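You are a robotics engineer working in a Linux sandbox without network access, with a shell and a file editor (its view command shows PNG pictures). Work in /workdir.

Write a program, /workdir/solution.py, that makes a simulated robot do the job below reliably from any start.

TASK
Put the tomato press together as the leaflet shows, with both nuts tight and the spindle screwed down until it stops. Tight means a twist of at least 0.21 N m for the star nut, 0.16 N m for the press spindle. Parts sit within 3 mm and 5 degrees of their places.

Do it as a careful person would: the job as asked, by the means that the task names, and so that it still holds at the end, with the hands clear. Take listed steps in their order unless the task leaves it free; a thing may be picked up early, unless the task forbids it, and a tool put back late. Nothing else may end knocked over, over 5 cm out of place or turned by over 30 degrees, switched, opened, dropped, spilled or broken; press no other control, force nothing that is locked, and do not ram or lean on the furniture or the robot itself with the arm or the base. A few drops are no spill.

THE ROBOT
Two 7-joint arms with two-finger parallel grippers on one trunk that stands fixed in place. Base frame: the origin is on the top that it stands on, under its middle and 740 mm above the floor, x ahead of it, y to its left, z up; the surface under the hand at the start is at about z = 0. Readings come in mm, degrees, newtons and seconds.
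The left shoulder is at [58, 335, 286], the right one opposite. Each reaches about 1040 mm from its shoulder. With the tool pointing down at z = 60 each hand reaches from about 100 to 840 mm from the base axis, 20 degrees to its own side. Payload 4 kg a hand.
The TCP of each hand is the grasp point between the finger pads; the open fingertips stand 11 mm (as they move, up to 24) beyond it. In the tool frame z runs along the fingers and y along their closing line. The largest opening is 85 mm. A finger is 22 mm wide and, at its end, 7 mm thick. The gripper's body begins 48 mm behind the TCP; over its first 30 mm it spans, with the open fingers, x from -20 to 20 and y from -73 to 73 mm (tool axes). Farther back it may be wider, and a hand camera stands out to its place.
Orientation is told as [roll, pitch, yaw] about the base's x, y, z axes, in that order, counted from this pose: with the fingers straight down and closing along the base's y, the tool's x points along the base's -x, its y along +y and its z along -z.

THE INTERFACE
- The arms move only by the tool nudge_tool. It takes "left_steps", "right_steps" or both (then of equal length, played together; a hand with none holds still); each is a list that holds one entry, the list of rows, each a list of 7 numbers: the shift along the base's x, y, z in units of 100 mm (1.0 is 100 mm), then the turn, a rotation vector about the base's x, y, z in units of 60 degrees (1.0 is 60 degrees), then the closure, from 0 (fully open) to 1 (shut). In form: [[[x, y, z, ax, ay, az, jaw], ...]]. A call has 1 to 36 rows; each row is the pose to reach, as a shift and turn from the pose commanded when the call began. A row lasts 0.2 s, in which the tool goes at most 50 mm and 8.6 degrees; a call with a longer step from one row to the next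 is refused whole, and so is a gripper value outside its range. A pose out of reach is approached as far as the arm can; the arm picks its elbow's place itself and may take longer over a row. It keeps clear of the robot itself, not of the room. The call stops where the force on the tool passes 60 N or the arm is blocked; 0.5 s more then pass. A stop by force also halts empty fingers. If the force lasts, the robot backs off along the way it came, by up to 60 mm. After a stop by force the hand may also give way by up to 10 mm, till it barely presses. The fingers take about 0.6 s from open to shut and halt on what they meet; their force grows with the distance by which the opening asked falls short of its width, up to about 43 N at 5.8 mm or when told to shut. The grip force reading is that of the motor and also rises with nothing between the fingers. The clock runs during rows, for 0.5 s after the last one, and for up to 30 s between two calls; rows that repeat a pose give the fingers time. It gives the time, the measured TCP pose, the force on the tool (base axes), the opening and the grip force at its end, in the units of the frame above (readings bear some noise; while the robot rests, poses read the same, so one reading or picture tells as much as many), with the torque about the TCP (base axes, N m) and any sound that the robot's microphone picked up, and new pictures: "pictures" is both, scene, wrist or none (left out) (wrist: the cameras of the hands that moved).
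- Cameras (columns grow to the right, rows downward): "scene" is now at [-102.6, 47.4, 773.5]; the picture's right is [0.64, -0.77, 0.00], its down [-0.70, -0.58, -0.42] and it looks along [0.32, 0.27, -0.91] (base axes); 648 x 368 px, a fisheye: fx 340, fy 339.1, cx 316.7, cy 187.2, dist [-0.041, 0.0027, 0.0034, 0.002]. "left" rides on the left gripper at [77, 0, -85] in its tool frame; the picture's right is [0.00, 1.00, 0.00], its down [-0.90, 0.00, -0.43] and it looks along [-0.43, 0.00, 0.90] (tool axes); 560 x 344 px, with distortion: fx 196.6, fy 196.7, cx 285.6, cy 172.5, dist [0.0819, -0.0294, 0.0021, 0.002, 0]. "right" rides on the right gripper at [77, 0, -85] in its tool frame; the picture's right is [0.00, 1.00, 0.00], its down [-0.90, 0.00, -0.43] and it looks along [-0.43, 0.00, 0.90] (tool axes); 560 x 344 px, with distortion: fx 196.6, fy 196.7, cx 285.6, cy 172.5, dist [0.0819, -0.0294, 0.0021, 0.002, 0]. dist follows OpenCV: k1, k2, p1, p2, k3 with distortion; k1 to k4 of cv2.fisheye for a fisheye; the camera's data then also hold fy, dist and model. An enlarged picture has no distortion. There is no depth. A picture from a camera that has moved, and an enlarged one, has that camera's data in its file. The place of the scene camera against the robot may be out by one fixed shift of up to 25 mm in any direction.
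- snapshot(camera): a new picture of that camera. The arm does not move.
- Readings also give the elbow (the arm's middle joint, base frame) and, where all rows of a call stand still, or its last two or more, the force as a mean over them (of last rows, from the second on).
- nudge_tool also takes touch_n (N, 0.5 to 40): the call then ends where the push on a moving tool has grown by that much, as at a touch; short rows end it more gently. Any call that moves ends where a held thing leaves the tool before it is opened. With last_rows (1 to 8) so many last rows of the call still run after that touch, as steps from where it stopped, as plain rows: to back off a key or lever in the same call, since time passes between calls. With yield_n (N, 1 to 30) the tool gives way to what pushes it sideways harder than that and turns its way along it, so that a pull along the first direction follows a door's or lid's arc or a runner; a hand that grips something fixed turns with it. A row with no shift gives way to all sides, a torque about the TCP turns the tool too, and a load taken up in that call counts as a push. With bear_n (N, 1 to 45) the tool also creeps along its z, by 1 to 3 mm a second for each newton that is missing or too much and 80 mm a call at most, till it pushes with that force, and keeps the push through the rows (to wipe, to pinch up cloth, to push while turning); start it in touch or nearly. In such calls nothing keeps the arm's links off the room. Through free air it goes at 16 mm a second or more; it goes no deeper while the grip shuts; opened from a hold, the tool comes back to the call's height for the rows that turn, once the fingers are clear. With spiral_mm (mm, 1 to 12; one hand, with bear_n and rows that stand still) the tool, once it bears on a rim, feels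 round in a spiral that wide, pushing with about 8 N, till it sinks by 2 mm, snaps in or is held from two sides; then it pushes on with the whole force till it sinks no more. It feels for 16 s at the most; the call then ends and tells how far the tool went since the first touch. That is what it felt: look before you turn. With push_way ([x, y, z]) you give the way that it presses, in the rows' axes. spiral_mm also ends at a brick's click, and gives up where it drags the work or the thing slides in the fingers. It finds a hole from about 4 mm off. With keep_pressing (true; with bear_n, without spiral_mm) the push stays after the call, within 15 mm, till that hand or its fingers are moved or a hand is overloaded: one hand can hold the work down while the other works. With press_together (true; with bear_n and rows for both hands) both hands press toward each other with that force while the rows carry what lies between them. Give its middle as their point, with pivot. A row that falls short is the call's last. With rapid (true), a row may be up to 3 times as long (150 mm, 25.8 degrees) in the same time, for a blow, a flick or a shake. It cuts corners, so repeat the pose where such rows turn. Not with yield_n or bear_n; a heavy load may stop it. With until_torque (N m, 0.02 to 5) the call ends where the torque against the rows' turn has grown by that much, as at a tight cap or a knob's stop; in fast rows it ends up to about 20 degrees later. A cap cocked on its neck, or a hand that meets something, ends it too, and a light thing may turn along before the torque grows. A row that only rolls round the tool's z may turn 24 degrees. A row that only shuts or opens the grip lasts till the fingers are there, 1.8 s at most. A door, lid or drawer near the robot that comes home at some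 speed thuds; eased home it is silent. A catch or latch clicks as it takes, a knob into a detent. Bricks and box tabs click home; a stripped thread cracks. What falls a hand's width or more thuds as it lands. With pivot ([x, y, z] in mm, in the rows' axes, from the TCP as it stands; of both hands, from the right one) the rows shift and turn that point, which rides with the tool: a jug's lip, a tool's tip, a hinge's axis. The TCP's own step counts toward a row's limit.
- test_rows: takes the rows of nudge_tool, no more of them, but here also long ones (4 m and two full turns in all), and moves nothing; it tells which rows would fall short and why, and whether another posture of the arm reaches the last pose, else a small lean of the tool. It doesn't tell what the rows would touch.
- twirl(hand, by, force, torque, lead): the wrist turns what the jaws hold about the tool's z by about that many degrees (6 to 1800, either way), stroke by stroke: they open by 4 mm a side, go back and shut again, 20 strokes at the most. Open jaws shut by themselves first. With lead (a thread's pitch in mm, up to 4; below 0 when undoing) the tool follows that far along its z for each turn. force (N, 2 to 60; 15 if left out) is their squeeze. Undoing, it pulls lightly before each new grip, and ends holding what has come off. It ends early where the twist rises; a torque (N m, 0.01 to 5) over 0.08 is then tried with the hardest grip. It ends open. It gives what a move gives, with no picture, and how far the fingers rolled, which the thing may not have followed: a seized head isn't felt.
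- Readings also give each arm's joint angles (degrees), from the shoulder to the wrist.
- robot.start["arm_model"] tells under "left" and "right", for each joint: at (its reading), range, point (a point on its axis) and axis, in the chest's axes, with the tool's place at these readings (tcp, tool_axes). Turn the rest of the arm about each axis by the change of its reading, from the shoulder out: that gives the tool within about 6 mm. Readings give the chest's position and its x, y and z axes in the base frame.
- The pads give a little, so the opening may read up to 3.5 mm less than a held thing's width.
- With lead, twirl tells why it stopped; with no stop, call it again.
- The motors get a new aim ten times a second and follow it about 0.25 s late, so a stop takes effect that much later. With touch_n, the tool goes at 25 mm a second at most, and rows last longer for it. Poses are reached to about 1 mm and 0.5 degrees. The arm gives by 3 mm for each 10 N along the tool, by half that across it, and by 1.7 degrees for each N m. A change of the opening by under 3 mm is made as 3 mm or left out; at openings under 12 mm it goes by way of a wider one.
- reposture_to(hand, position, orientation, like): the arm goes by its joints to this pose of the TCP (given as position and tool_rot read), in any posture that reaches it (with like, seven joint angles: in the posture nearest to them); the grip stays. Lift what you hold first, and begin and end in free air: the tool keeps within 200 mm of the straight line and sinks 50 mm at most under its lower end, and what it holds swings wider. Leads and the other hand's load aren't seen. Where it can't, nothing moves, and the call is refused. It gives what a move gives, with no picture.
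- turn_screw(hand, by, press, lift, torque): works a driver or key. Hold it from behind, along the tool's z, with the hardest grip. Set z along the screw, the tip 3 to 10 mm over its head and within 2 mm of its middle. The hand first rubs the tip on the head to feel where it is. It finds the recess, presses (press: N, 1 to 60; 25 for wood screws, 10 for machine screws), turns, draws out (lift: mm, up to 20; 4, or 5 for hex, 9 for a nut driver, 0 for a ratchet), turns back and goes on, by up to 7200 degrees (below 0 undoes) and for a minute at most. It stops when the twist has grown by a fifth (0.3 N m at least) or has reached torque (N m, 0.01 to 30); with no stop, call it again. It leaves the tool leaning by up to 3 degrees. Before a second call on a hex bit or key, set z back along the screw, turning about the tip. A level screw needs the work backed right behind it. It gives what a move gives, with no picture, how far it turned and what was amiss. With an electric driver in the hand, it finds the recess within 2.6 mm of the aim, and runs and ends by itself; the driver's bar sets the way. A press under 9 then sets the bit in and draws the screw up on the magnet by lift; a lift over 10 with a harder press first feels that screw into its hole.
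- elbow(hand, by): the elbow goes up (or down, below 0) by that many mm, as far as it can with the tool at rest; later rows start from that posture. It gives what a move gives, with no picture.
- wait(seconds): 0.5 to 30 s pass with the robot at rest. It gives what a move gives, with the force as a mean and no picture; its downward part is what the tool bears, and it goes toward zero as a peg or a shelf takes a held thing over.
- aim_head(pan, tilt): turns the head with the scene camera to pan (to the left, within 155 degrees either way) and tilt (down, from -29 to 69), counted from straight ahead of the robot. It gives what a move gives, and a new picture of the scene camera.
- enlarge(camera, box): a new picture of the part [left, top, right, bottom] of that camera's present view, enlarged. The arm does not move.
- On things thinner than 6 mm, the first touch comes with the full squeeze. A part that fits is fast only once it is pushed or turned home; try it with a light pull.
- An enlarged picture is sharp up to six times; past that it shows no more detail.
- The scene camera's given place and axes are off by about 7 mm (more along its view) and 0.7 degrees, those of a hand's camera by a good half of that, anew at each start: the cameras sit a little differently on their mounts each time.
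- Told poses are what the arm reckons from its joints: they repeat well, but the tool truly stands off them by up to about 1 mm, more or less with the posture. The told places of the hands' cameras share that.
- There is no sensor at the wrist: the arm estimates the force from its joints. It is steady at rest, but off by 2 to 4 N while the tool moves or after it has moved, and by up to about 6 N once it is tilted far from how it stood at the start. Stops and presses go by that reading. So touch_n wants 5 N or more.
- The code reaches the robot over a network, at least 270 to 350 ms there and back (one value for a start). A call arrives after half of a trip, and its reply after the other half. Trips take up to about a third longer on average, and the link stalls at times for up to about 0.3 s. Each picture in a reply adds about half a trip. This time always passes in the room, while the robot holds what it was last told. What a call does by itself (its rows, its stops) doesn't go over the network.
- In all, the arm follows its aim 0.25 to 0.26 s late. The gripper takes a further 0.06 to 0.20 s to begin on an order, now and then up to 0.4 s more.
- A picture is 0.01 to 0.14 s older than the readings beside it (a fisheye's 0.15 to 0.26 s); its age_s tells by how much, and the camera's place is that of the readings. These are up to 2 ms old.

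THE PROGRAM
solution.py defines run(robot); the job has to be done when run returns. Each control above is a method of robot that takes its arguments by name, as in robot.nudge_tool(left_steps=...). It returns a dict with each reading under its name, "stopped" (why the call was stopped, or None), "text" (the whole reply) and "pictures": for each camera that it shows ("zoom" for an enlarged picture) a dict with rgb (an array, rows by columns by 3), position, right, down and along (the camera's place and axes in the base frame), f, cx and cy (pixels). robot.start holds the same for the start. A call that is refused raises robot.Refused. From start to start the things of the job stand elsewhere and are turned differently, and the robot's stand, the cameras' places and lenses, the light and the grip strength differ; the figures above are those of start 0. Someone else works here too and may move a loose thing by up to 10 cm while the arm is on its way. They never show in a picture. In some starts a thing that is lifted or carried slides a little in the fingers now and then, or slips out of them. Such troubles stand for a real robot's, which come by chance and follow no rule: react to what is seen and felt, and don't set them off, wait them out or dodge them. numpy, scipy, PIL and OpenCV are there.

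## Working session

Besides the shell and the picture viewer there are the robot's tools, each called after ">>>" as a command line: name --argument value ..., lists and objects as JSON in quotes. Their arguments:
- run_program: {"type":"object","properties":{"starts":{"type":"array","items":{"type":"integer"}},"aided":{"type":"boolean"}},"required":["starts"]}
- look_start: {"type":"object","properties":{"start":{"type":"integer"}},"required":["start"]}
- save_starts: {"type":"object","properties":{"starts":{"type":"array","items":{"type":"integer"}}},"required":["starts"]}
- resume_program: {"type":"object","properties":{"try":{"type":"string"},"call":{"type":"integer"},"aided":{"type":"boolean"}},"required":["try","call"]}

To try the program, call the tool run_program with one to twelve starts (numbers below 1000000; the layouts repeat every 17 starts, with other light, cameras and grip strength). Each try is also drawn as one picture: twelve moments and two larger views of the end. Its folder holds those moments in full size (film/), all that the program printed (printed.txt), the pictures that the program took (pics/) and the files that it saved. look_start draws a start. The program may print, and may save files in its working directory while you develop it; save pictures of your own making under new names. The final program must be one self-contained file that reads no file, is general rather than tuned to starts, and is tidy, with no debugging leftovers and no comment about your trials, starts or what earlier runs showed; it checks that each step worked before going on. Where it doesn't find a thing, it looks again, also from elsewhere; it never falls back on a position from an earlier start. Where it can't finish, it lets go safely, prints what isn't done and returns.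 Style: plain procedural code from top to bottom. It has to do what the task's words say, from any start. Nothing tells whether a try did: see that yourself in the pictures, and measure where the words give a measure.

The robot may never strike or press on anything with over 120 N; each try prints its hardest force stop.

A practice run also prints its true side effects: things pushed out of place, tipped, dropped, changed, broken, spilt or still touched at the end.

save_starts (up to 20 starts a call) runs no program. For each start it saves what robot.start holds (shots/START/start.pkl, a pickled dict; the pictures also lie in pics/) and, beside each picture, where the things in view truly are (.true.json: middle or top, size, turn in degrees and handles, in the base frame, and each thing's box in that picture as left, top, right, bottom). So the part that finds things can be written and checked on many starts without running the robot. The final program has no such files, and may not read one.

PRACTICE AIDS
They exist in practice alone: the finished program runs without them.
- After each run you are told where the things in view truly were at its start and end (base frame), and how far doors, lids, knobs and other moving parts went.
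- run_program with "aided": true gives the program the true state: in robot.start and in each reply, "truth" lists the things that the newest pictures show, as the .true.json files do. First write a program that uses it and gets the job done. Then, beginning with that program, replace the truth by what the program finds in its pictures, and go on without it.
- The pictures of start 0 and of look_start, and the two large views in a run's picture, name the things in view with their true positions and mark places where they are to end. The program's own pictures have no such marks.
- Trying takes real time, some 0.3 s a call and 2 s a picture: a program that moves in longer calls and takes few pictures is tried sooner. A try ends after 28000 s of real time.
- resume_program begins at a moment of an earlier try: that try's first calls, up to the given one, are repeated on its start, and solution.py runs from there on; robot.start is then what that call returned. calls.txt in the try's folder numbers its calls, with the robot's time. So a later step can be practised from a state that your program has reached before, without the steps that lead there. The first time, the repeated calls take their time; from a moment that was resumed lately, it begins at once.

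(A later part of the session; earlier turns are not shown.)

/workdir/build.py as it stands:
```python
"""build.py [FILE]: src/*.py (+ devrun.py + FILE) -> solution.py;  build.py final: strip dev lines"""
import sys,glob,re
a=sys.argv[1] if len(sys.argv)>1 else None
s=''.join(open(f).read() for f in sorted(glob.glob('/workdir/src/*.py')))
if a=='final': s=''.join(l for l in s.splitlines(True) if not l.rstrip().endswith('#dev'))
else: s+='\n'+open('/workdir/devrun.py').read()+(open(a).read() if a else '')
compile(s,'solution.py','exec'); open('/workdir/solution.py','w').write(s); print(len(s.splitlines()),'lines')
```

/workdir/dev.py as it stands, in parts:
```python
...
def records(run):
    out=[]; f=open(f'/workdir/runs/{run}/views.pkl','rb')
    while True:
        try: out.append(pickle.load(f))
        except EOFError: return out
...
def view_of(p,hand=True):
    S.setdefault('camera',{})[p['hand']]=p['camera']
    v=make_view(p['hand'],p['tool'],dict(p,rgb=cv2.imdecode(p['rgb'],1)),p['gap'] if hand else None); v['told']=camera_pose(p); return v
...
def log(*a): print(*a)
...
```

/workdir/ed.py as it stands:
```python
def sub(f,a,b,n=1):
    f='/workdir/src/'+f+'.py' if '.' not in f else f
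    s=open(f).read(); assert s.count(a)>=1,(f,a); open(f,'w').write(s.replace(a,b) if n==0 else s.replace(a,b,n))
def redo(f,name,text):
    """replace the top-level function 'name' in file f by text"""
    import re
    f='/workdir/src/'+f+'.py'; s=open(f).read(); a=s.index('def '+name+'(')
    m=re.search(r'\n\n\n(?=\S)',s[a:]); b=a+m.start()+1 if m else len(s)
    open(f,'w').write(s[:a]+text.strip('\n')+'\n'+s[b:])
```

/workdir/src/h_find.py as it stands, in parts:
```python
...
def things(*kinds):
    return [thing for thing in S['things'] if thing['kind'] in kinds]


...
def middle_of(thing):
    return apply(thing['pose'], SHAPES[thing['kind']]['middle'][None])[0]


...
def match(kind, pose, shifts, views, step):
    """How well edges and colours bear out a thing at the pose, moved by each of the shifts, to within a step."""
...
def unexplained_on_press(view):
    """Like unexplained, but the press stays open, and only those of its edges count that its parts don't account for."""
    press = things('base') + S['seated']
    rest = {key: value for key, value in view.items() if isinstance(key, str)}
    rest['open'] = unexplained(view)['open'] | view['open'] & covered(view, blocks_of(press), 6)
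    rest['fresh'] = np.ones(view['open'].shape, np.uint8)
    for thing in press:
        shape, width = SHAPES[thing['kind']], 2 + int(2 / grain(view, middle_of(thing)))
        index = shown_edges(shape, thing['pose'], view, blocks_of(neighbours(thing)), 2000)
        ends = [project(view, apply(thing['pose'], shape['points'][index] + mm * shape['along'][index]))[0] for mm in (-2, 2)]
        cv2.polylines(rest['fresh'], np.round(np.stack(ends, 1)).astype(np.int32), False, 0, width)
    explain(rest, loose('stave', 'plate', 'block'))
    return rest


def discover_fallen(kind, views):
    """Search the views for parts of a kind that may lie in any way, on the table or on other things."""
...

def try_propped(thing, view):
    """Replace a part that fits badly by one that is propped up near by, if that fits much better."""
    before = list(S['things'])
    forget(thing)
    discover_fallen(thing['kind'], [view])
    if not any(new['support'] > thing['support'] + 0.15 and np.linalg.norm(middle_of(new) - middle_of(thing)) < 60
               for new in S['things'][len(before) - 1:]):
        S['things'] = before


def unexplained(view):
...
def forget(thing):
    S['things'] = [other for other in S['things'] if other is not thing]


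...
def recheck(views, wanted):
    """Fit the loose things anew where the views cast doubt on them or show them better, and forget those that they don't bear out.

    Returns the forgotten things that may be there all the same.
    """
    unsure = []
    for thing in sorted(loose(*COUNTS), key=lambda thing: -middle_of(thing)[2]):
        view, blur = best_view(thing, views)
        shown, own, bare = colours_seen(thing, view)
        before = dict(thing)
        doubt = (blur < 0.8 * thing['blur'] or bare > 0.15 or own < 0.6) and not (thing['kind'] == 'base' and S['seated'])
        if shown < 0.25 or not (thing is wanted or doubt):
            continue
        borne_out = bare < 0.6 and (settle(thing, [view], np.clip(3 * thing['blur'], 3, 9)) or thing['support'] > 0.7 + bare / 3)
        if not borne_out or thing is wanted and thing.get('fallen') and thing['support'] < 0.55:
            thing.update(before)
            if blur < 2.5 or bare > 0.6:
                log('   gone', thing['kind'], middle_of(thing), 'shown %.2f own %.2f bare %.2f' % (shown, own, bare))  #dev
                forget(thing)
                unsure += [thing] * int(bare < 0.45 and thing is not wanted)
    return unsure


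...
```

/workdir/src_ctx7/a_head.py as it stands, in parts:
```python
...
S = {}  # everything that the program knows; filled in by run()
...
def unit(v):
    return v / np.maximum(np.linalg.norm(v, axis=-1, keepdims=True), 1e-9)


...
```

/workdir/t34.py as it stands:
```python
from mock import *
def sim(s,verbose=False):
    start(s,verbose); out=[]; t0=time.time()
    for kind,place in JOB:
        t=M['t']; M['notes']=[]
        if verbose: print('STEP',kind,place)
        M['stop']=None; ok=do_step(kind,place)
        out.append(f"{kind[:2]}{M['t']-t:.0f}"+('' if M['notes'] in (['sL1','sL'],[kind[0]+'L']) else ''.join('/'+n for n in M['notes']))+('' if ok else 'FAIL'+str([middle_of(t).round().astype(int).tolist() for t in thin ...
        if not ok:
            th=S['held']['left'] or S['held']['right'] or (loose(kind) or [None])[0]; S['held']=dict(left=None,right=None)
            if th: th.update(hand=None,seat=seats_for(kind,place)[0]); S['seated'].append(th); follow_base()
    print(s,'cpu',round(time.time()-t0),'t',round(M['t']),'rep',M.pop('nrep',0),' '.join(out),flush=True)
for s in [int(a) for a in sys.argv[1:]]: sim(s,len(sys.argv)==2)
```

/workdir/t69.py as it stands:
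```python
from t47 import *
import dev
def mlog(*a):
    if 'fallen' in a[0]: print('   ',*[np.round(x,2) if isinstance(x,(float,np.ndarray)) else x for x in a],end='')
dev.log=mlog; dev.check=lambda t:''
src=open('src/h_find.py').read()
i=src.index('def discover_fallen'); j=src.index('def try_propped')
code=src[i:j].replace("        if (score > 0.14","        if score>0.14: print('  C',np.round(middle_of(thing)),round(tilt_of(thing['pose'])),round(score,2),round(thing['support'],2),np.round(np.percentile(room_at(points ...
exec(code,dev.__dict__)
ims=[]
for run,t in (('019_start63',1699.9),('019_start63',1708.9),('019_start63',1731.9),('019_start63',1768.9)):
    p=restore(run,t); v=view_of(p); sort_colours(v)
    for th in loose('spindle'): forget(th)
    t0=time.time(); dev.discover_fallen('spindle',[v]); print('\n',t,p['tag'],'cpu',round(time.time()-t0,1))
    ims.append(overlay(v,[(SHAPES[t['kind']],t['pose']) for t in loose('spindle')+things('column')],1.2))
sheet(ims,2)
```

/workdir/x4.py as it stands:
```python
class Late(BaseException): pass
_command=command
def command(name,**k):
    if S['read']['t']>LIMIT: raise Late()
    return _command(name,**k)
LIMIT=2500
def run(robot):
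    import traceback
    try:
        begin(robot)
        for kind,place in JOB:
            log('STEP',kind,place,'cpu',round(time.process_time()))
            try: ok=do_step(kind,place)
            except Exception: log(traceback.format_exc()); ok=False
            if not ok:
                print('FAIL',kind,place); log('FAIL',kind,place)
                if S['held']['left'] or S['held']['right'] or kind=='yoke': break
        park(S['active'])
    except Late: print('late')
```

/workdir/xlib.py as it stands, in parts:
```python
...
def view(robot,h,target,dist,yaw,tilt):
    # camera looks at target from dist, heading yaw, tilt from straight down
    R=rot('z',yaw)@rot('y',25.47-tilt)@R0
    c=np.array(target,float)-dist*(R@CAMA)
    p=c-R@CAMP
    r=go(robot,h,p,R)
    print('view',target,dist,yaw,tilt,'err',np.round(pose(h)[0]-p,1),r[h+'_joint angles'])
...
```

```bash
cd /workdir; cat lg.sh; awk '$1>=425 && $1<=520' runs/019_start60/log.txt | grep -v cand | cut -c1-170 | head -90; cat t40.py
```

```text
# lg.sh RUN [from] [to] [width]: the log in short
grep -v "pic \|   fit\|cand\|task l\|by joints\|  feel\|lifted\|  gap\|  base\|SOUND\|  load\|STOPPED twirl" runs/$1/log.txt | awk -v a=${2:-0} -v b=${3:-99999} '$1>=a && $1<=b' | sed 's/stopped: the twist at the wrist rose to the torque asked for/TQ/; s/TRUE-est/T/; s/  */ /g' | cut -c1-${4:-120}
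431   feel  [-0.4  0.4  0.4] [ 0.3 -0.4  2.3]
431     pic 82 check_load
431   load stave [ 0. -0. -0.] [-0.  -0.1 -0.1] support 0.79 
431     pic 83 locate_press
431   base [ 0.4 -0.7 -0.4] [0.  0.  0.1] -0.4 support 0.85 
436   feel stopped in row 7  [ 0.9 -0.   5.8] [ 0.8 -0.7  0.9]
436   seat height [ 1.1 -0.2]
438     pic 84 inspect
438   sits [ 0.6 -0.5  1.1] 0.2 support 0.91 
438 STEP stave 5 cpu 38
438  task left 0.6
445     pic 85 examine
445    fit stave [102.5 921.   14.9] tilt 87.0 blur 1.07 support 0.68 shown 1.00 own 1.00 bare 0.00
445    fit stave [ 87.1 926.5  50. ] tilt 0.0 blur 0.93 support 0.41 shown 1.00 own 0.78 bare 0.00
445    fit stave [100.4 921.4  37.8] tilt 56.9 blur 0.96 support 0.46 shown 1.00 own 0.72 bare 0.00
445    fit stave [ 68.3 931.9  50. ] tilt 0.0 blur 0.78 support 0.41 shown 1.00 own 0.67 bare 0.11
445    fit stave [ 84.7 927.5  50. ] tilt 0.0 blur 1.09 support 0.24 shown 0.75 own 0.94 bare 0.00
445    fit stave [ 75.  931.6  50. ] tilt 0.0 blur 1.47 support 0.47 shown 0.75 own 1.00 bare 0.00
445    fit stave [ 75.  931.6  50. ] tilt 0.0 blur 1.43 support 0.48 shown 0.75 own 1.00 bare 0.00
445    fit stave [ 73.7 932.1  50. ] tilt 0.0 blur 0.84 support 0.51 shown 1.00 own 0.78 bare 0.00
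445    fit stave [ 73.5 932.1  50. ] tilt 0.0 blur 0.82 support 0.50 shown 1.00 own 0.78 bare 0.00
445    fit stave [105.7 919.7  14.8] tilt 90.3 blur 2.08 support 0.88 shown 0.67 own 1.00 bare 0.00
445    fit stave [105.2 919.8  15.2] tilt 90.2 blur 2.29 support 0.88 shown 0.67 own 1.00 bare 0.00
445    fit stave [ 73.3 932.2  50. ] tilt 180.0 blur 0.86 support 0.51 shown 1.00 own 1.00 bare 0.00
445    fit stave [ 73.5 932.1  50. ] tilt 180.0 blur 0.86 support 0.50 shown 1.00 own 1.00 bare 0.00
445    fit stave [ 97.1 918.6  36.4] tilt 74.2 blur 0.96 support 0.43 shown 1.00 own 0.67 bare 0.00
445    fit stave [105.7 919.7  14.8] tilt 89.7 blur 1.06 support 0.88 shown 1.00 own 1.00 bare 0.00
445    fit stave [105.2 919.8  15.2] tilt 89.8 blur 1.07 support 0.88 shown 1.00 own 1.00 bare 0.00
445    fit stave [ 81.  925.2  60.3] tilt 49.9 blur 0.89 support 0.49 shown 1.00 own 0.58 bare 0.00
445    fit stave [ 77.5 922.   59.9] tilt 68.1 blur 0.82 support 0.42 shown 1.00 own 0.78 bare 0.00
445    fit stave [100.8 917.6  35.7] tilt 53.7 blur 0.96 support 0.45 shown 1.00 own 0.78 bare 0.00
445    fit stave [101.3 917.4  35.2] tilt 53.2 blur 0.97 support 0.46 shown 1.00 own 0.78 bare 0.00
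445    fit stave [101.2 913.1  29.6] tilt 53.4 blur 1.02 support 0.53 shown 1.00 own 0.67 bare 0.00
445    fit stave [101.3 912.8  29.4] tilt 53.1 blur 1.03 support 0.47 shown 1.00 own 0.67 bare 0.00
445    fit stave [100.6 918.8  30.1] tilt 64.5 blur 0.96 support 0.53 shown 1.00 own 0.67 bare 0.00
445    fit stave [101.6 918.6  29. ] tilt 63.9 blur 0.97 support 0.58 shown 1.00 own 0.67 bare 0.00
445    fit stave [ 79.2 929.7  62. ] tilt 65.5 blur 0.83 support 0.46 shown 1.00 own 0.67 bare 0.00
445    fit stave [ 77.7 918.5  50. ] tilt 180.0 blur 1.04 support 0.43 shown 1.00 own 1.00 bare 0.00
445    fit stave [ 77.7 918.5  50. ] tilt 180.0 blur 1.04 support 0.44 shown 1.00 own 1.00 bare 0.00
445    fit stave [ 89.1 918.5  50. ] tilt 0.0 blur 0.97 support 0.31 shown 0.67 own 0.92 bare 0.00
445    fit stave [ 79.8 923.2  61.8] tilt 51.8 blur 0.82 support 0.48 shown 1.00 own 0.50 bare 0.17
445    fit stave [ 77.7 918.5  50. ] tilt 0.0 blur 1.04 support 0.43 shown 1.00 own 0.83 bare 0.00
445    fit stave [ 77.7 918.5  50. ] tilt 0.0 blur 1.04 support 0.44 shown 1.00 own 0.83 bare 0.00
445    fit stave [ 77.9 918.4  50. ] tilt 0.0 blur 3.62 support 0.44 shown 0.50 own 1.00 bare 0.00
445    fit stave [ 77.7 918.5  50. ] tilt 0.0 blur 3.59 support 0.43 shown 0.50 own 1.00 bare 0.00
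445    fit stave [ 89.  913.2  40.8] tilt 51.5 blur 1.12 support 0.46 shown 1.00 own 0.67 bare 0.00
445    fit stave [ 91.3 924.9  37.8] tilt 84.9 blur 0.94 support 0.59 shown 1.00 own 0.83 bare 0.00
445    fit stave [ 93.6 924.1  35.4] tilt 84.1 blur 0.97 support 0.58 shown 1.00 own 0.83 bare 0.00
445    fit stave [ 90.7 924.8  35.8] tilt 92.9 blur 1.80 support 0.48 shown 0.70 own 0.71 bare 0.07
445    fit stave [ 92.7 923.8  34.2] tilt 94.6 blur 1.86 support 0.55 shown 0.71 own 0.87 bare 0.00
445    fit stave [ 73.5 932.2  50. ] tilt 180.0 blur 0.87 support 0.51 shown 1.00 own 1.00 bare 0.00
445    fit stave [ 73.5 932.1  50. ] tilt 180.0 blur 0.86 support 0.50 shown 1.00 own 1.00 bare 0.00
445    fit stave [ 79.6 927.1  50. ] tilt 0.0 blur 0.86 support 0.35 shown 1.00 own 0.67 bare 0.11
445    fit stave [ 69.8 920.2  67.2] tilt 52.8 blur 0.95 support 0.35 shown 1.00 own 0.50 bare 0.00
445    fit stave [ 81.2 923.3  57.8] tilt 58.8 blur 0.88 support 0.43 shown 1.00 own 0.39 bare 0.06
445    fit stave [ 93.2 926.4  50. ] tilt 0.0 blur 1.84 support 0.23 shown 0.50 own 1.00 bare 0.00
445    fit stave [ 89.  934.   64.8] tilt 54.3 blur 758962.97 support 0.40 shown 0.00 own 0.00 bare 0.00
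445    fallen stave [105.2 919.8  15.2] 89.8 0.88 0.46 
452     pic 86 borne_out_again
452    fit stave [109.3 921.1   5. ] tilt 90.0 blur 1.10 support 0.71 shown 1.00 own 1.00 bare 0.00
452  task left 0.6
456     pic 87 examine
456    fit holder [350.  241.3  17.5] tilt 0.0 blur 3.28 support 0.50 shown 1.00 own 0.62 bare 0.12
456    gone nut [377.7 118.9  11. ] shown 0.50 own 0.00 bare 1.00
456    fit hoop [198.5 332.5   8. ] tilt 0.0 blur 2.24 support 0.42 shown 1.00 own 0.70 bare 0.30
456    gone hoop [199.3 332.8   8. ] shown 1.00 own 0.75 bare 0.25
456    fit stave [105.2 922.2  12.7] tilt 90.4 blur 1.14 support 0.62 shown 1.00 own 1.00 bare 0.00
456    fit hoop [209.3 310.3   8. ] tilt 0.0 blur 2.30 support 0.65 shown 1.00 own 1.00 bare 0.00
456    new hoop score 0.42
456    fit stave [106.4 920.8  15. ] tilt 89.5 blur 1.06 support 0.93 shown 1.00 own 1.00 bare 0.00
456    fit stave [106.  921.   15.4] tilt 89.6 blur 1.05 support 0.92 shown 1.00 own 1.00 bare 0.00
456    fit stave [ 90.7 925.2  46.8] tilt 66.1 blur 0.95 support 0.45 shown 1.00 own 0.67 bare 0.00
456    fit stave [106.5 920.8  14.8] tilt 90.5 blur 1.85 support 0.93 shown 0.75 own 1.00 bare 0.00
456    fit stave [106.  921.   15.4] tilt 90.4 blur 1.82 support 0.92 shown 0.75 own 1.00 bare 0.00
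456    fit stave [104.1 922.8  31.8] tilt 53.0 blur 1.06 support 0.51 shown 1.00 own 0.75 bare 0.00
456    fit stave [104.1 922.8  31.8] tilt 52.9 blur 1.05 support 0.50 shown 1.00 own 0.75 bare 0.00
456    fit stave [ 98.5 926.4  36.8] tilt 61.5 blur 0.97 support 0.47 shown 1.00 own 0.78 bare 0.00
456    fit stave [ 98.  926.7  37.5] tilt 62.0 blur 0.97 support 0.50 shown 1.00 own 0.78 bare 0.00
456    fit stave [ 72.8 934.   50. ] tilt 0.0 blur 1.45 support 0.41 shown 0.75 own 0.78 bare 0.11
456    fit stave [ 82.1 931.8  61.7] tilt 63.7 blur 0.84 support 0.52 shown 1.00 own 0.83 bare 0.00
456    fit stave [ 82.2 931.8  61.7] tilt 63.7 blur 0.84 support 0.52 shown 1.00 own 0.83 bare 0.00
456    fit stave [108.3 919.8  12.4] tilt 82.1 blur 1.12 support 0.62 shown 1.00 own 1.00 bare 0.00
456    fit stave [108.6 919.6  11.9] tilt 82.0 blur 1.12 support 0.56 shown 1.00 own 1.00 bare 0.00
456    fit stave [100.7 924.1  36.3] tilt 53.7 blur 0.98 support 0.45 shown 1.00 own 0.72 bare 0.00
456    fit stave [ 69.8 935.1  50. ] tilt 180.0 blur 0.86 support 0.48 shown 1.00 own 0.92 bare 0.00
456    fit stave [ 69.8 935.   50. ] tilt 180.0 blur 0.87 support 0.48 shown 1.00 own 0.92 bare 0.00
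456    fit stave [ 99.7 921.4  32.2] tilt 65.7 blur 0.98 support 0.58 shown 1.00 own 0.67 bare 0.00
456    fit stave [ 99.7 921.4  32.2] tilt 65.8 blur 0.99 support 0.61 shown 1.00 own 0.67 bare 0.00
456    fit stave [ 87.2 930.5  56.2] tilt 60.6 blur 0.86 support 0.44 shown 1.00 own 0.50 bare 0.17
456    fit stave [ 90.7 926.8  47.2] tilt 77.7 blur 0.90 support 0.49 shown 1.00 own 0.56 bare 0.00
from dev import *
# t40.py run t1 t2 ...: pictures nearest in time (first of that time, optional tag after ':'), overlay of the model before the fit
R=records(sys.argv[1]); ims=[]
for a in sys.argv[2:]:
    t,_,tag=a.partition(':')
    i=min((i for i in range(len(R)) if R[i]['tag'].startswith(tag)),key=lambda i:abs(R[i]['t']-float(t))); p=R[i]; v=view_of(p)
    im=overlay(v,[(SHAPES[t['kind']],t['pose']) for t in p['things'] if t['kind'] in COUNTS and not os.environ.get('RAW')],1.6)
    cv2.putText(im,'%d t%.0f %s'%(i,p['t'],p['tag']),(5,15),0,.5,(255,255,255)); ims.append(im)
sheet(ims,2)
```

```bash
cd /workdir; python3 t40.py 019_start60 445:exam 452:borne 456:exam 468:exam; awk '$1>=456 && $1<=482' runs/019_start60/log.txt | grep -A2 "pic " | cut -c1-150
```

```text
456     pic 87 examine
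456    fit holder [350.  241.3  17.5] tilt 0.0 blur 3.28 support 0.50 shown 1.00 own 0.62 bare 0.12
456    gone nut [377.7 118.9  11. ] shown 0.50 own 0.00 bare 1.00
--
465     pic 88 borne_out_again
465    fit stave [109.1 920.9   5. ] tilt 90.0 blur 1.09 support 0.76 shown 1.00 own 1.00 bare 0.00
465  task left 0.6
468     pic 89 examine
468    fit stave [108.8 918.    5. ] tilt 90.0 blur 1.28 support 0.62 shown 1.00 own 1.00 bare 0.00
468    fit stave [105.1 922.2  22. ] tilt 84.8 blur 1.16 support 0.73 shown 1.00 own 0.89 bare 0.00
--
477     pic 90 borne_out_again
477    fit stave [108.9 920.8   5. ] tilt 90.0 blur 1.65 support 0.76 shown 1.00 own 1.00 bare 0.00
477  task left 0.6
480     pic 91 examine
480    fit holder [351.6 242.3  17.5] tilt 0.0 blur 4.81 support 0.51 shown 0.89 own 0.62 bare 0.25
480    fit stave [105.1 921.8  14.1] tilt 88.8 blur 2.82 support 0.69 shown 0.67 own 1.00 bare 0.00
```

View /workdir/pics/a.png

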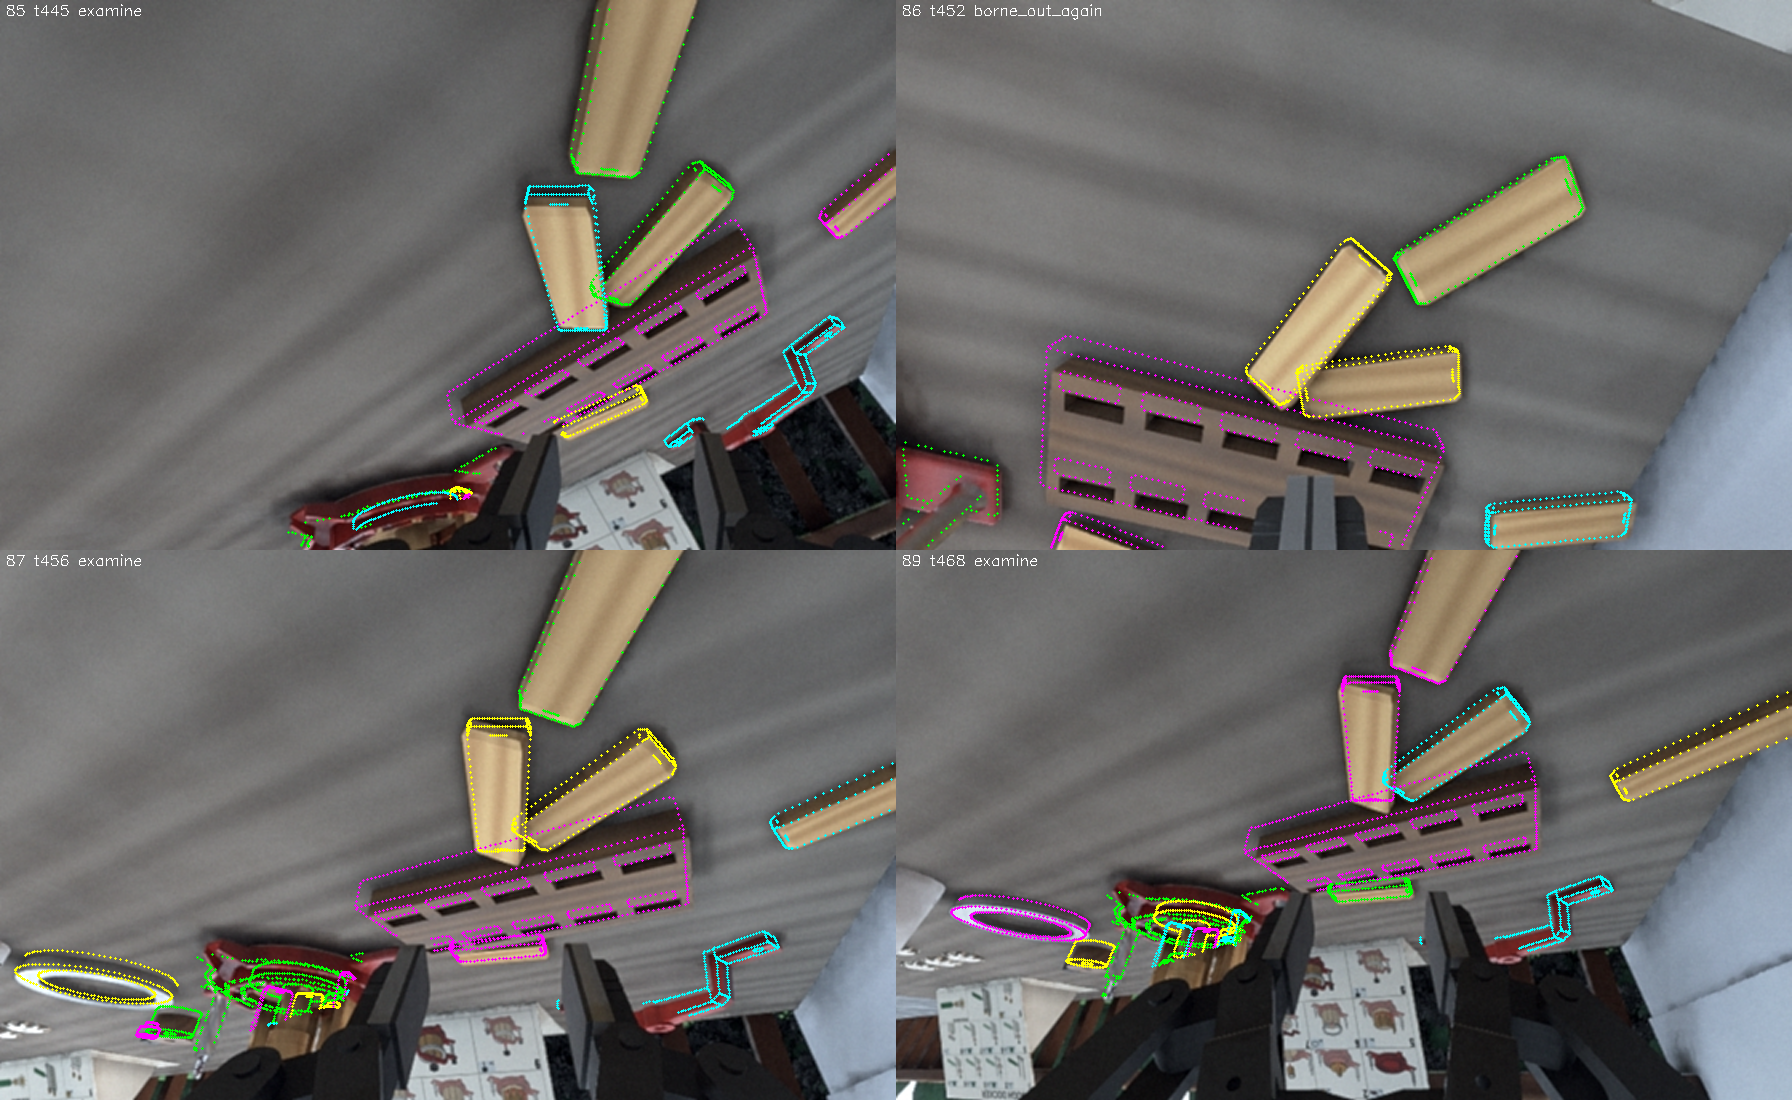

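```bash
cd /workdir; cat > t71.py <<'E'
from dev import *
import re
for run in sorted(glob.glob('runs/01[89]_start*')):
    run=run[5:]; R=records(run); L=open('runs/%s/log.txt'%run).read().splitlines(); pic=None
    for n,l in enumerate(L):
        m=re.match(r'\d+\s+pic (\d+) (\w+)',l)
        if m: pic=int(m.group(1)); tag=m.group(2)
        m=re.match(r'(\d+)\s+gone (\w+) \[(.*?)\] (.*)',l)
        if m:
            p=np.array(m.group(3).split(),float); r=R[pic]; v=view_of(r); d=v['eye']-p
            back=None
            for k in R[pic+1:]:
                if any(t['kind']==m.group(2) and not t.get('hand') and np.linalg.norm(middle_of(t)-p)<25 for t in k['things']): back=k['t']-r['t']; break
            print(run[-7:],m.group(1),tag[:7],m.group(2),'d%.0f el%.0f'%(np.linalg.norm(d),np.degrees(np.arcsin(unit(d)[2]))),m.group(4).replace('shown ','').replace('own ','').replace('bare ',''),'back %.0f'%back if back is not None else 'NEVER')
E
python3 t71.py > /tmp/g.txt; wc -l /tmp/g.txt; awk '{e=substr($6,3)+0; d=substr($5,2)+0; k=(e<24&&d>400)?"graze":"other"; c[k" "($10=="NEVER"?"never":($11<3?"atonce":"later"))]++} END{for(k in c)print k,c[k]}' /tmp/g.txt; awk '$10=="NEVER" || $11>=3' /tmp/g.txt
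```

```text
59 /tmp/g.txt
other later 28
other atonce 6
graze atonce 5
graze later 10
other never 10
start52 384 examine stave d199 el26 0.67 0.00 1.00 back 219
start52 632 examine stave d204 el67 1.00 0.00 0.50 NEVER
start54 560 examine holder d836 el11 0.78 0.29 0.71 back 17
start54 654 examine spindle d201 el55 0.84 0.81 0.19 back 3
start54 676 lower holder d404 el27 1.00 0.19 0.05 back 4
start55 496 examine nut d719 el14 0.31 0.00 0.80 back 324
start56 161 lower nut d431 el49 1.00 0.69 0.31 back 4
start56 236 lower nut d494 el41 1.00 0.69 0.31 back 4
start56 723 examine stave d204 el67 1.00 0.00 0.33 NEVER
start58 820 examine stave d246 el68 0.94 0.35 0.47 NEVER
start58 905 examine stave d218 el80 1.00 1.00 0.00 NEVER
start58 908 examine stave d218 el80 0.83 1.00 0.00 NEVER
start58 930 examine stave d174 el88 1.00 0.50 0.17 back 8
start58 1049 examine stave d272 el80 1.00 0.80 0.20 back 17
start64 334 lower nut d601 el22 0.94 0.56 0.06 back 4
start55 216 examine block d157 el23 0.96 0.00 1.00 NEVER
start57 99 examine plate d167 el42 0.89 0.15 0.85 NEVER
start57 264 examine stave d282 el38 1.00 0.42 0.00 back 3
start57 656 examine stave d206 el67 0.50 0.17 0.83 back 32
start57 1004 examine nut d288 el31 1.00 0.27 0.73 back 301
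start60 113 examine block d165 el81 1.00 0.92 0.00 back 7
start60 456 examine nut d989 el10 0.50 0.00 1.00 back 568
start60 456 examine hoop d727 el14 1.00 0.75 0.25 back 9
start60 592 examine rack d291 el16 0.51 0.38 0.08 back 13
start60 761 examine stave d199 el56 0.50 0.00 1.00 NEVER
start60 761 examine hoop d523 el23 0.60 0.25 0.75 back 5
start62 288 examine nut d490 el20 1.00 0.31 0.00 back 3
start63 301 examine stave d194 el54 0.50 0.50 0.50 back 46
start63 309 examine stave d178 el52 1.00 0.33 0.33 NEVER
start63 599 examine stave d203 el67 0.50 0.00 1.00 back 182
start63 1034 examine stave d203 el67 1.00 0.00 1.00 back 39
start63 1715 search spindle d600 el55 0.85 0.82 0.00 back 48
start63 1731 examine spindle d219 el43 0.68 0.62 0.23 back 15
start63 1746 examine spindle d260 el74 1.00 0.12 0.88 back 16
start63 1763 examine spindle d239 el42 1.00 0.50 0.17 back 3
start63 1768 examine spindle d190 el21 1.00 0.50 0.08 back 17
start63 1785 examine spindle d232 el41 1.00 0.61 0.06 back 20
start63 1808 examine spindle d185 el43 1.00 0.61 0.11 back 26
start63 1836 examine spindle d179 el62 1.00 0.85 0.10 back 7
start63 1846 examine spindle d231 el40 1.00 0.61 0.06 back 21
start63 1869 examine spindle d184 el42 1.00 0.61 0.11 back 26
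start63 1898 examine spindle d180 el62 1.00 0.85 0.10 back 6
start63 1904 search spindle d600 el55 0.95 0.89 0.00 back 7
start63 1913 examine spindle d190 el22 1.00 0.58 0.00 NEVER
start66 216 lower spindle d603 el27 1.00 0.45 0.30 back 4
start66 392 lower spindle d469 el20 1.00 0.65 0.20 back 4
start66 392 lower holder d486 el23 1.00 0.48 0.48 back 658
start66 532 examine spindle d556 el15 0.33 0.33 0.67 back 412
```

```bash
cd /workdir; cat > /tmp/e.py <<'E'
from ed import *
sub('h_find',"""        if shown < 0.25 or not (thing is wanted or doubt):
""","""        grazing = unit(view['eye'] - middle_of(thing))[2] < 0.42 and np.linalg.norm(view['eye'] - middle_of(thing)) > 280
        if shown < 0.25 or not (thing is wanted or doubt and not grazing):
""")
redo('h_find','try_propped','''def try_propped(thing, view):
    """Give a part that fits badly a pose near by in which it is propped up, if that fits much better."""
    before = list(S['things'])
    forget(thing)
    discover_fallen(thing['kind'], [view])
    for new in S['things'][len(before) - 1:]:
        if new['support'] > max(thing['support'] + 0.15, 0.72) and np.linalg.norm(middle_of(new) - middle_of(thing)) < 60:
            thing.update(pose=new['pose'], support=new['support'], fallen=True)
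    S['things'] = before
''')
E
PYTHONPATH=/workdir python3 /tmp/e.py; sh lg.sh 019_start55 200 420 150 | head -40;  sh lg.sh 019_start57 90 200 150 | head -30
```

```text
216 gone block [ 50. -231.6 22.4] shown 0.96 own 0.00 bare 1.00
257 new block score 0.40
282 pick block right [ -24.6 -269.2 22.4] aim 1 lean 40.0 open 51 
337 pick block left [323.9 25. 22.4] aim None lean 0.0 open 51 
356 seat height [0.2 0.6]
359 sits [-0.1 0.1 1. ] 0.3 support 0.96 
359 STEP stave 0 cpu 32
368 pick stave left [224.6 513.2 50. ] aim None lean 15.0 open 21 
392 seat height [0.6 0.9]
394 sits [0.6 0.7 1. ] 0.3 support 1.00 
394 STEP stave 1 cpu 33
408 pick stave left [ 50.6 437.7 5. ] aim 1 lean 33.0 open 43 
99 gone plate [147.9 14.1 33. ] shown 0.89 own 0.15 bare 0.85
99 new plate score 0.47
106 pick plate left [133.1 -51. 33. ] aim None lean 20.0 open 43 
127 seat height [0.7 1.1]
130 sits [ 1. -0.1 4.3] 0.3 support 0.66 
130 STEP block 0 cpu 22
136 gone stave [ 35.7 653.7 5. ] shown 1.00 own 0.17 bare 0.00
138 pick block left [ 38.8 202.1 22.4] aim 1 lean 40.0 open 51 
162 pick block left [296.1 2.6 22.4] aim None lean 0.0 open 51 
186 seat height [0.6 0.2]
189 sits [0.3 0.3 0.9] 0.5 support 0.94 
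189 STEP stave 0 cpu 25
196 pick stave left [ 31.1 509.3 5. ] aim 1 lean 33.0 open 43 
```

```bash
cd /workdir; cat > /tmp/e.py <<'E'
from ed import *
sub('h_find','''    """Like unexplained, but the press stays open, and only those of its edges count that its parts don't account for."""
    press = things('base') + S['seated']
''','''    """Like unexplained, but the press and the arms' feet stay open, and only those edges count that they don't account for."""
    press = things('base', 'column') + S['seated']
''')
E
PYTHONPATH=/workdir python3 /tmp/e.py; python3 t69.py | grep -v "0.0$"
```

```text
  C [ 65. 247.  45.] 148 0.21 0.84 [-2.1  3.7 11.9] 0.95
  C [ 58. 245.  42.] 141 0.18 0.81 [-6.7 -4.3 -1.7] 0.01

 1699.9 hunt cpu 13.0
  C [ 61. 249.  46.] 158 0.2 0.77 [-1.   4.7 13.6] 1.0
       fallen spindle [ 60.7  248.87  46.02] 158.05 0.77 0.20   C [ 78. 254.  32.] 40 0.15 0.66 [-5.5 -0.6  3. ] 0.13
  C [ 65. 236.  38.] 125 0.14 0.66 [-6.9 -5.  -1.8] 0.01

 1708.9 hunt cpu 10.7
  C [ 52. 257.  37.] 180 0.23 0.88 [ 1.5  4.8 13.3] 1.0

 1731.9 examine cpu 12.8
  C [ 52. 257.  37.] 180 0.35 0.82 [ 1.5  5.3 13.4] 0.96

 1768.9 examine cpu 10.9
```

```bash
cd /workdir; cat all.sh; sh all.sh t34.py 330 2>&1 | tail -20; python3 build.py x4.py
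```

```text
python3 $1 0 1 2 3 4 5 6 7 8 > /tmp/o1 2>&1 &  python3 $1 9 10 11 12 13 14 15 16 > /tmp/o2 2>&1; wait; cat /tmp/o1 /tmp/o2 | cut -c1-${2:-500}
0 cpu 35 t 1264 rep 28 pl51/pL1/pL bl29 st31 st54 st54 st59 st85/sL2/sL1/sL st59 st53 st53 st87/sL2/sL1/sL st104/drag/drag/drag/sL1/sL ho58/hL1/hL yo59/yL1/yL nu120 nu114 sp155
1 cpu 17 t 1258 rep 32 pl48 bl27 st30 st30 st65 st82/sL2/sL1/sL st79/sL2/sL1/sL st85/sL2/sL1/sL st94/sL2/sL1/sL st83/sL2/sL1/sL st82/sL2/sL1/sL st64 ho26 yo26 nu153/nL1/nL1/nL nu110 sp133
2 cpu 15 t 1197 rep 23 pl52 bl62/bR1/bL st33 st85/sL2/sL1/sL st54 st57 st83/sL2/sL1/sL st61 st56 st54 st58 st56 ho51/hL1/hL yo27 nu111 nu107 sp148
3 cpu 22 t 1273 rep 27 pl71/pR1/pL bl23 st33 st56 st54 st78/sL2/sL1/sL st63 st76/sL2/sL1/sL st77/sL2/sL1/sL st54 st129/yL1/sL2/sL1/sL st82/drag/sL1/sL ho26 yo27 nu134/nL1/nL nu110 sp139
4 cpu 23 t 1383 rep 60 pl89/pR1/pL bl91/bR1/bL st37 st72 st77/sL2/sL1/sL st81/sL2/sL1/sL st65 st59 st83/sL2/sL1/sL st54 st59 st93/sL2/sL1/sL ho72/hL/hL yo26 nu116 nu108 sp161
5 cpu 18 t 1254 rep 33 pl37 bl29 st67 st63 st63 st52 st58 st100/sL2/sL1/sL st53 st92/sL2/sL1/sL st57 st104/yL1/sL2/sL1/sL ho26 yo25 nu114 nu122 sp152
6 cpu 19 t 1262 rep 24 pl47/shift[41. 17.]/pL bl49/bL1/bL st58 st61 st60 st60 st62 st58 st78/sL2/sL1/sL st87/sL2/sL1/sL st63 st94/sL2/sL1/sL ho26 yo27 nu134/nL1/nL nu112 sp147
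7 cpu 27 t 1289 rep 30 pl48 bl27 st64 st82/sL2/sL1/sL st61 st61 st77/sL2/sL1/sL st55 st55 st121/yL1/sL2/sL1/sL st99/drag/sL2/sL1/sL st72/drag/sL1/sL ho55/hL1/hL yo27 nu115 nu112 sp116
8 cpu 15 t 1139 rep 33 pl28 bl30 st26 st27 st71 st68 st80/sL2/sL1/sL st58 st53 st63 st78/sL2/sL1/sL st67 ho27 yo27 nu143/nL1/nL nu112 sp141
9 cpu 14 t 1143 rep 21 pl31 bl24 st29 st64 st58 st54 st73/sL2/sL1/sL st74/sL2/sL1/sL st53 st77/sL2/sL1/sL st57 st67 ho49/hL1/hL yo34 nu110 nu112 sp139
10 cpu 18 t 1022 rep 19 pl31 bl28 st37 st27 st27 st27 st29 st55 st75/sL2/sL1/sL st54 st57 st72/drag/sL1/sL ho48/hL1/hL yo27 nu111 nu121 sp158
11 cpu 16 t 1228 rep 28 pl34 bl28 st59 st61 st74/sL2/sL1/sL st60 st58 st56 st57 st101/sL2/sL1/sL st59 st77/drag/sL1/sL ho57/hL1/hL yo26 nu117 nu121 sp143
12 cpu 17 t 1236 rep 28 pl29 bl32 st67 st68 st56 st55 st56 st77/sL2/sL1/sL st54 st54 st122/yL1/sL2/sL1/sL st58 ho51/hL1/hL yo26 nu134/nL1/nL nu108 sp150
13 cpu 18 t 1260 rep 28 pl39 bl41 st52 st55 st80/sL2/sL1/sL st78/sL2/sL1/sL st54 st85/sL2/sL1/sL st75/sL2/sL1/sL st54 st61 st73/drag/sL1/sL ho29 yo53/yL1/yL nu123 nu129 sp139
14 cpu 18 t 1136 rep 23 pl30 bl28 st65 st55 st59 st83/sL2/sL1/sL st64 st79/sL2/sL1/sL st77/sL2/sL1/sL st77/sL2/sL1/sL st61 st80/drag/sL1/sL ho50/hL1/hL yo27 nu114 nu0/search/searchFAIL[] sp147
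15 cpu 18 t 1249 rep 32 pl50 bl71/bR1/bL st67 st55 st58 st53 st86/sL2/sL1/sL st81/sL2/sL1/sL st76/sL2/sL1/sL st56 st58 st72/drag/sL1/sL ho27 yo27 nu149/nR1/nL nu111 sp111
16 cpu 17 t 1246 rep 34 pl28 bl70/bL1/bL st33 st27 st55 st56 st88/sL2/sL1/sL st69 st79/sL2/sL1/sL st83/sL2/sL1/sL st83/sL2/sL1/sL st58 ho27 yo26 nu159/nR1/nL nu121 sp143
2408 lines
```

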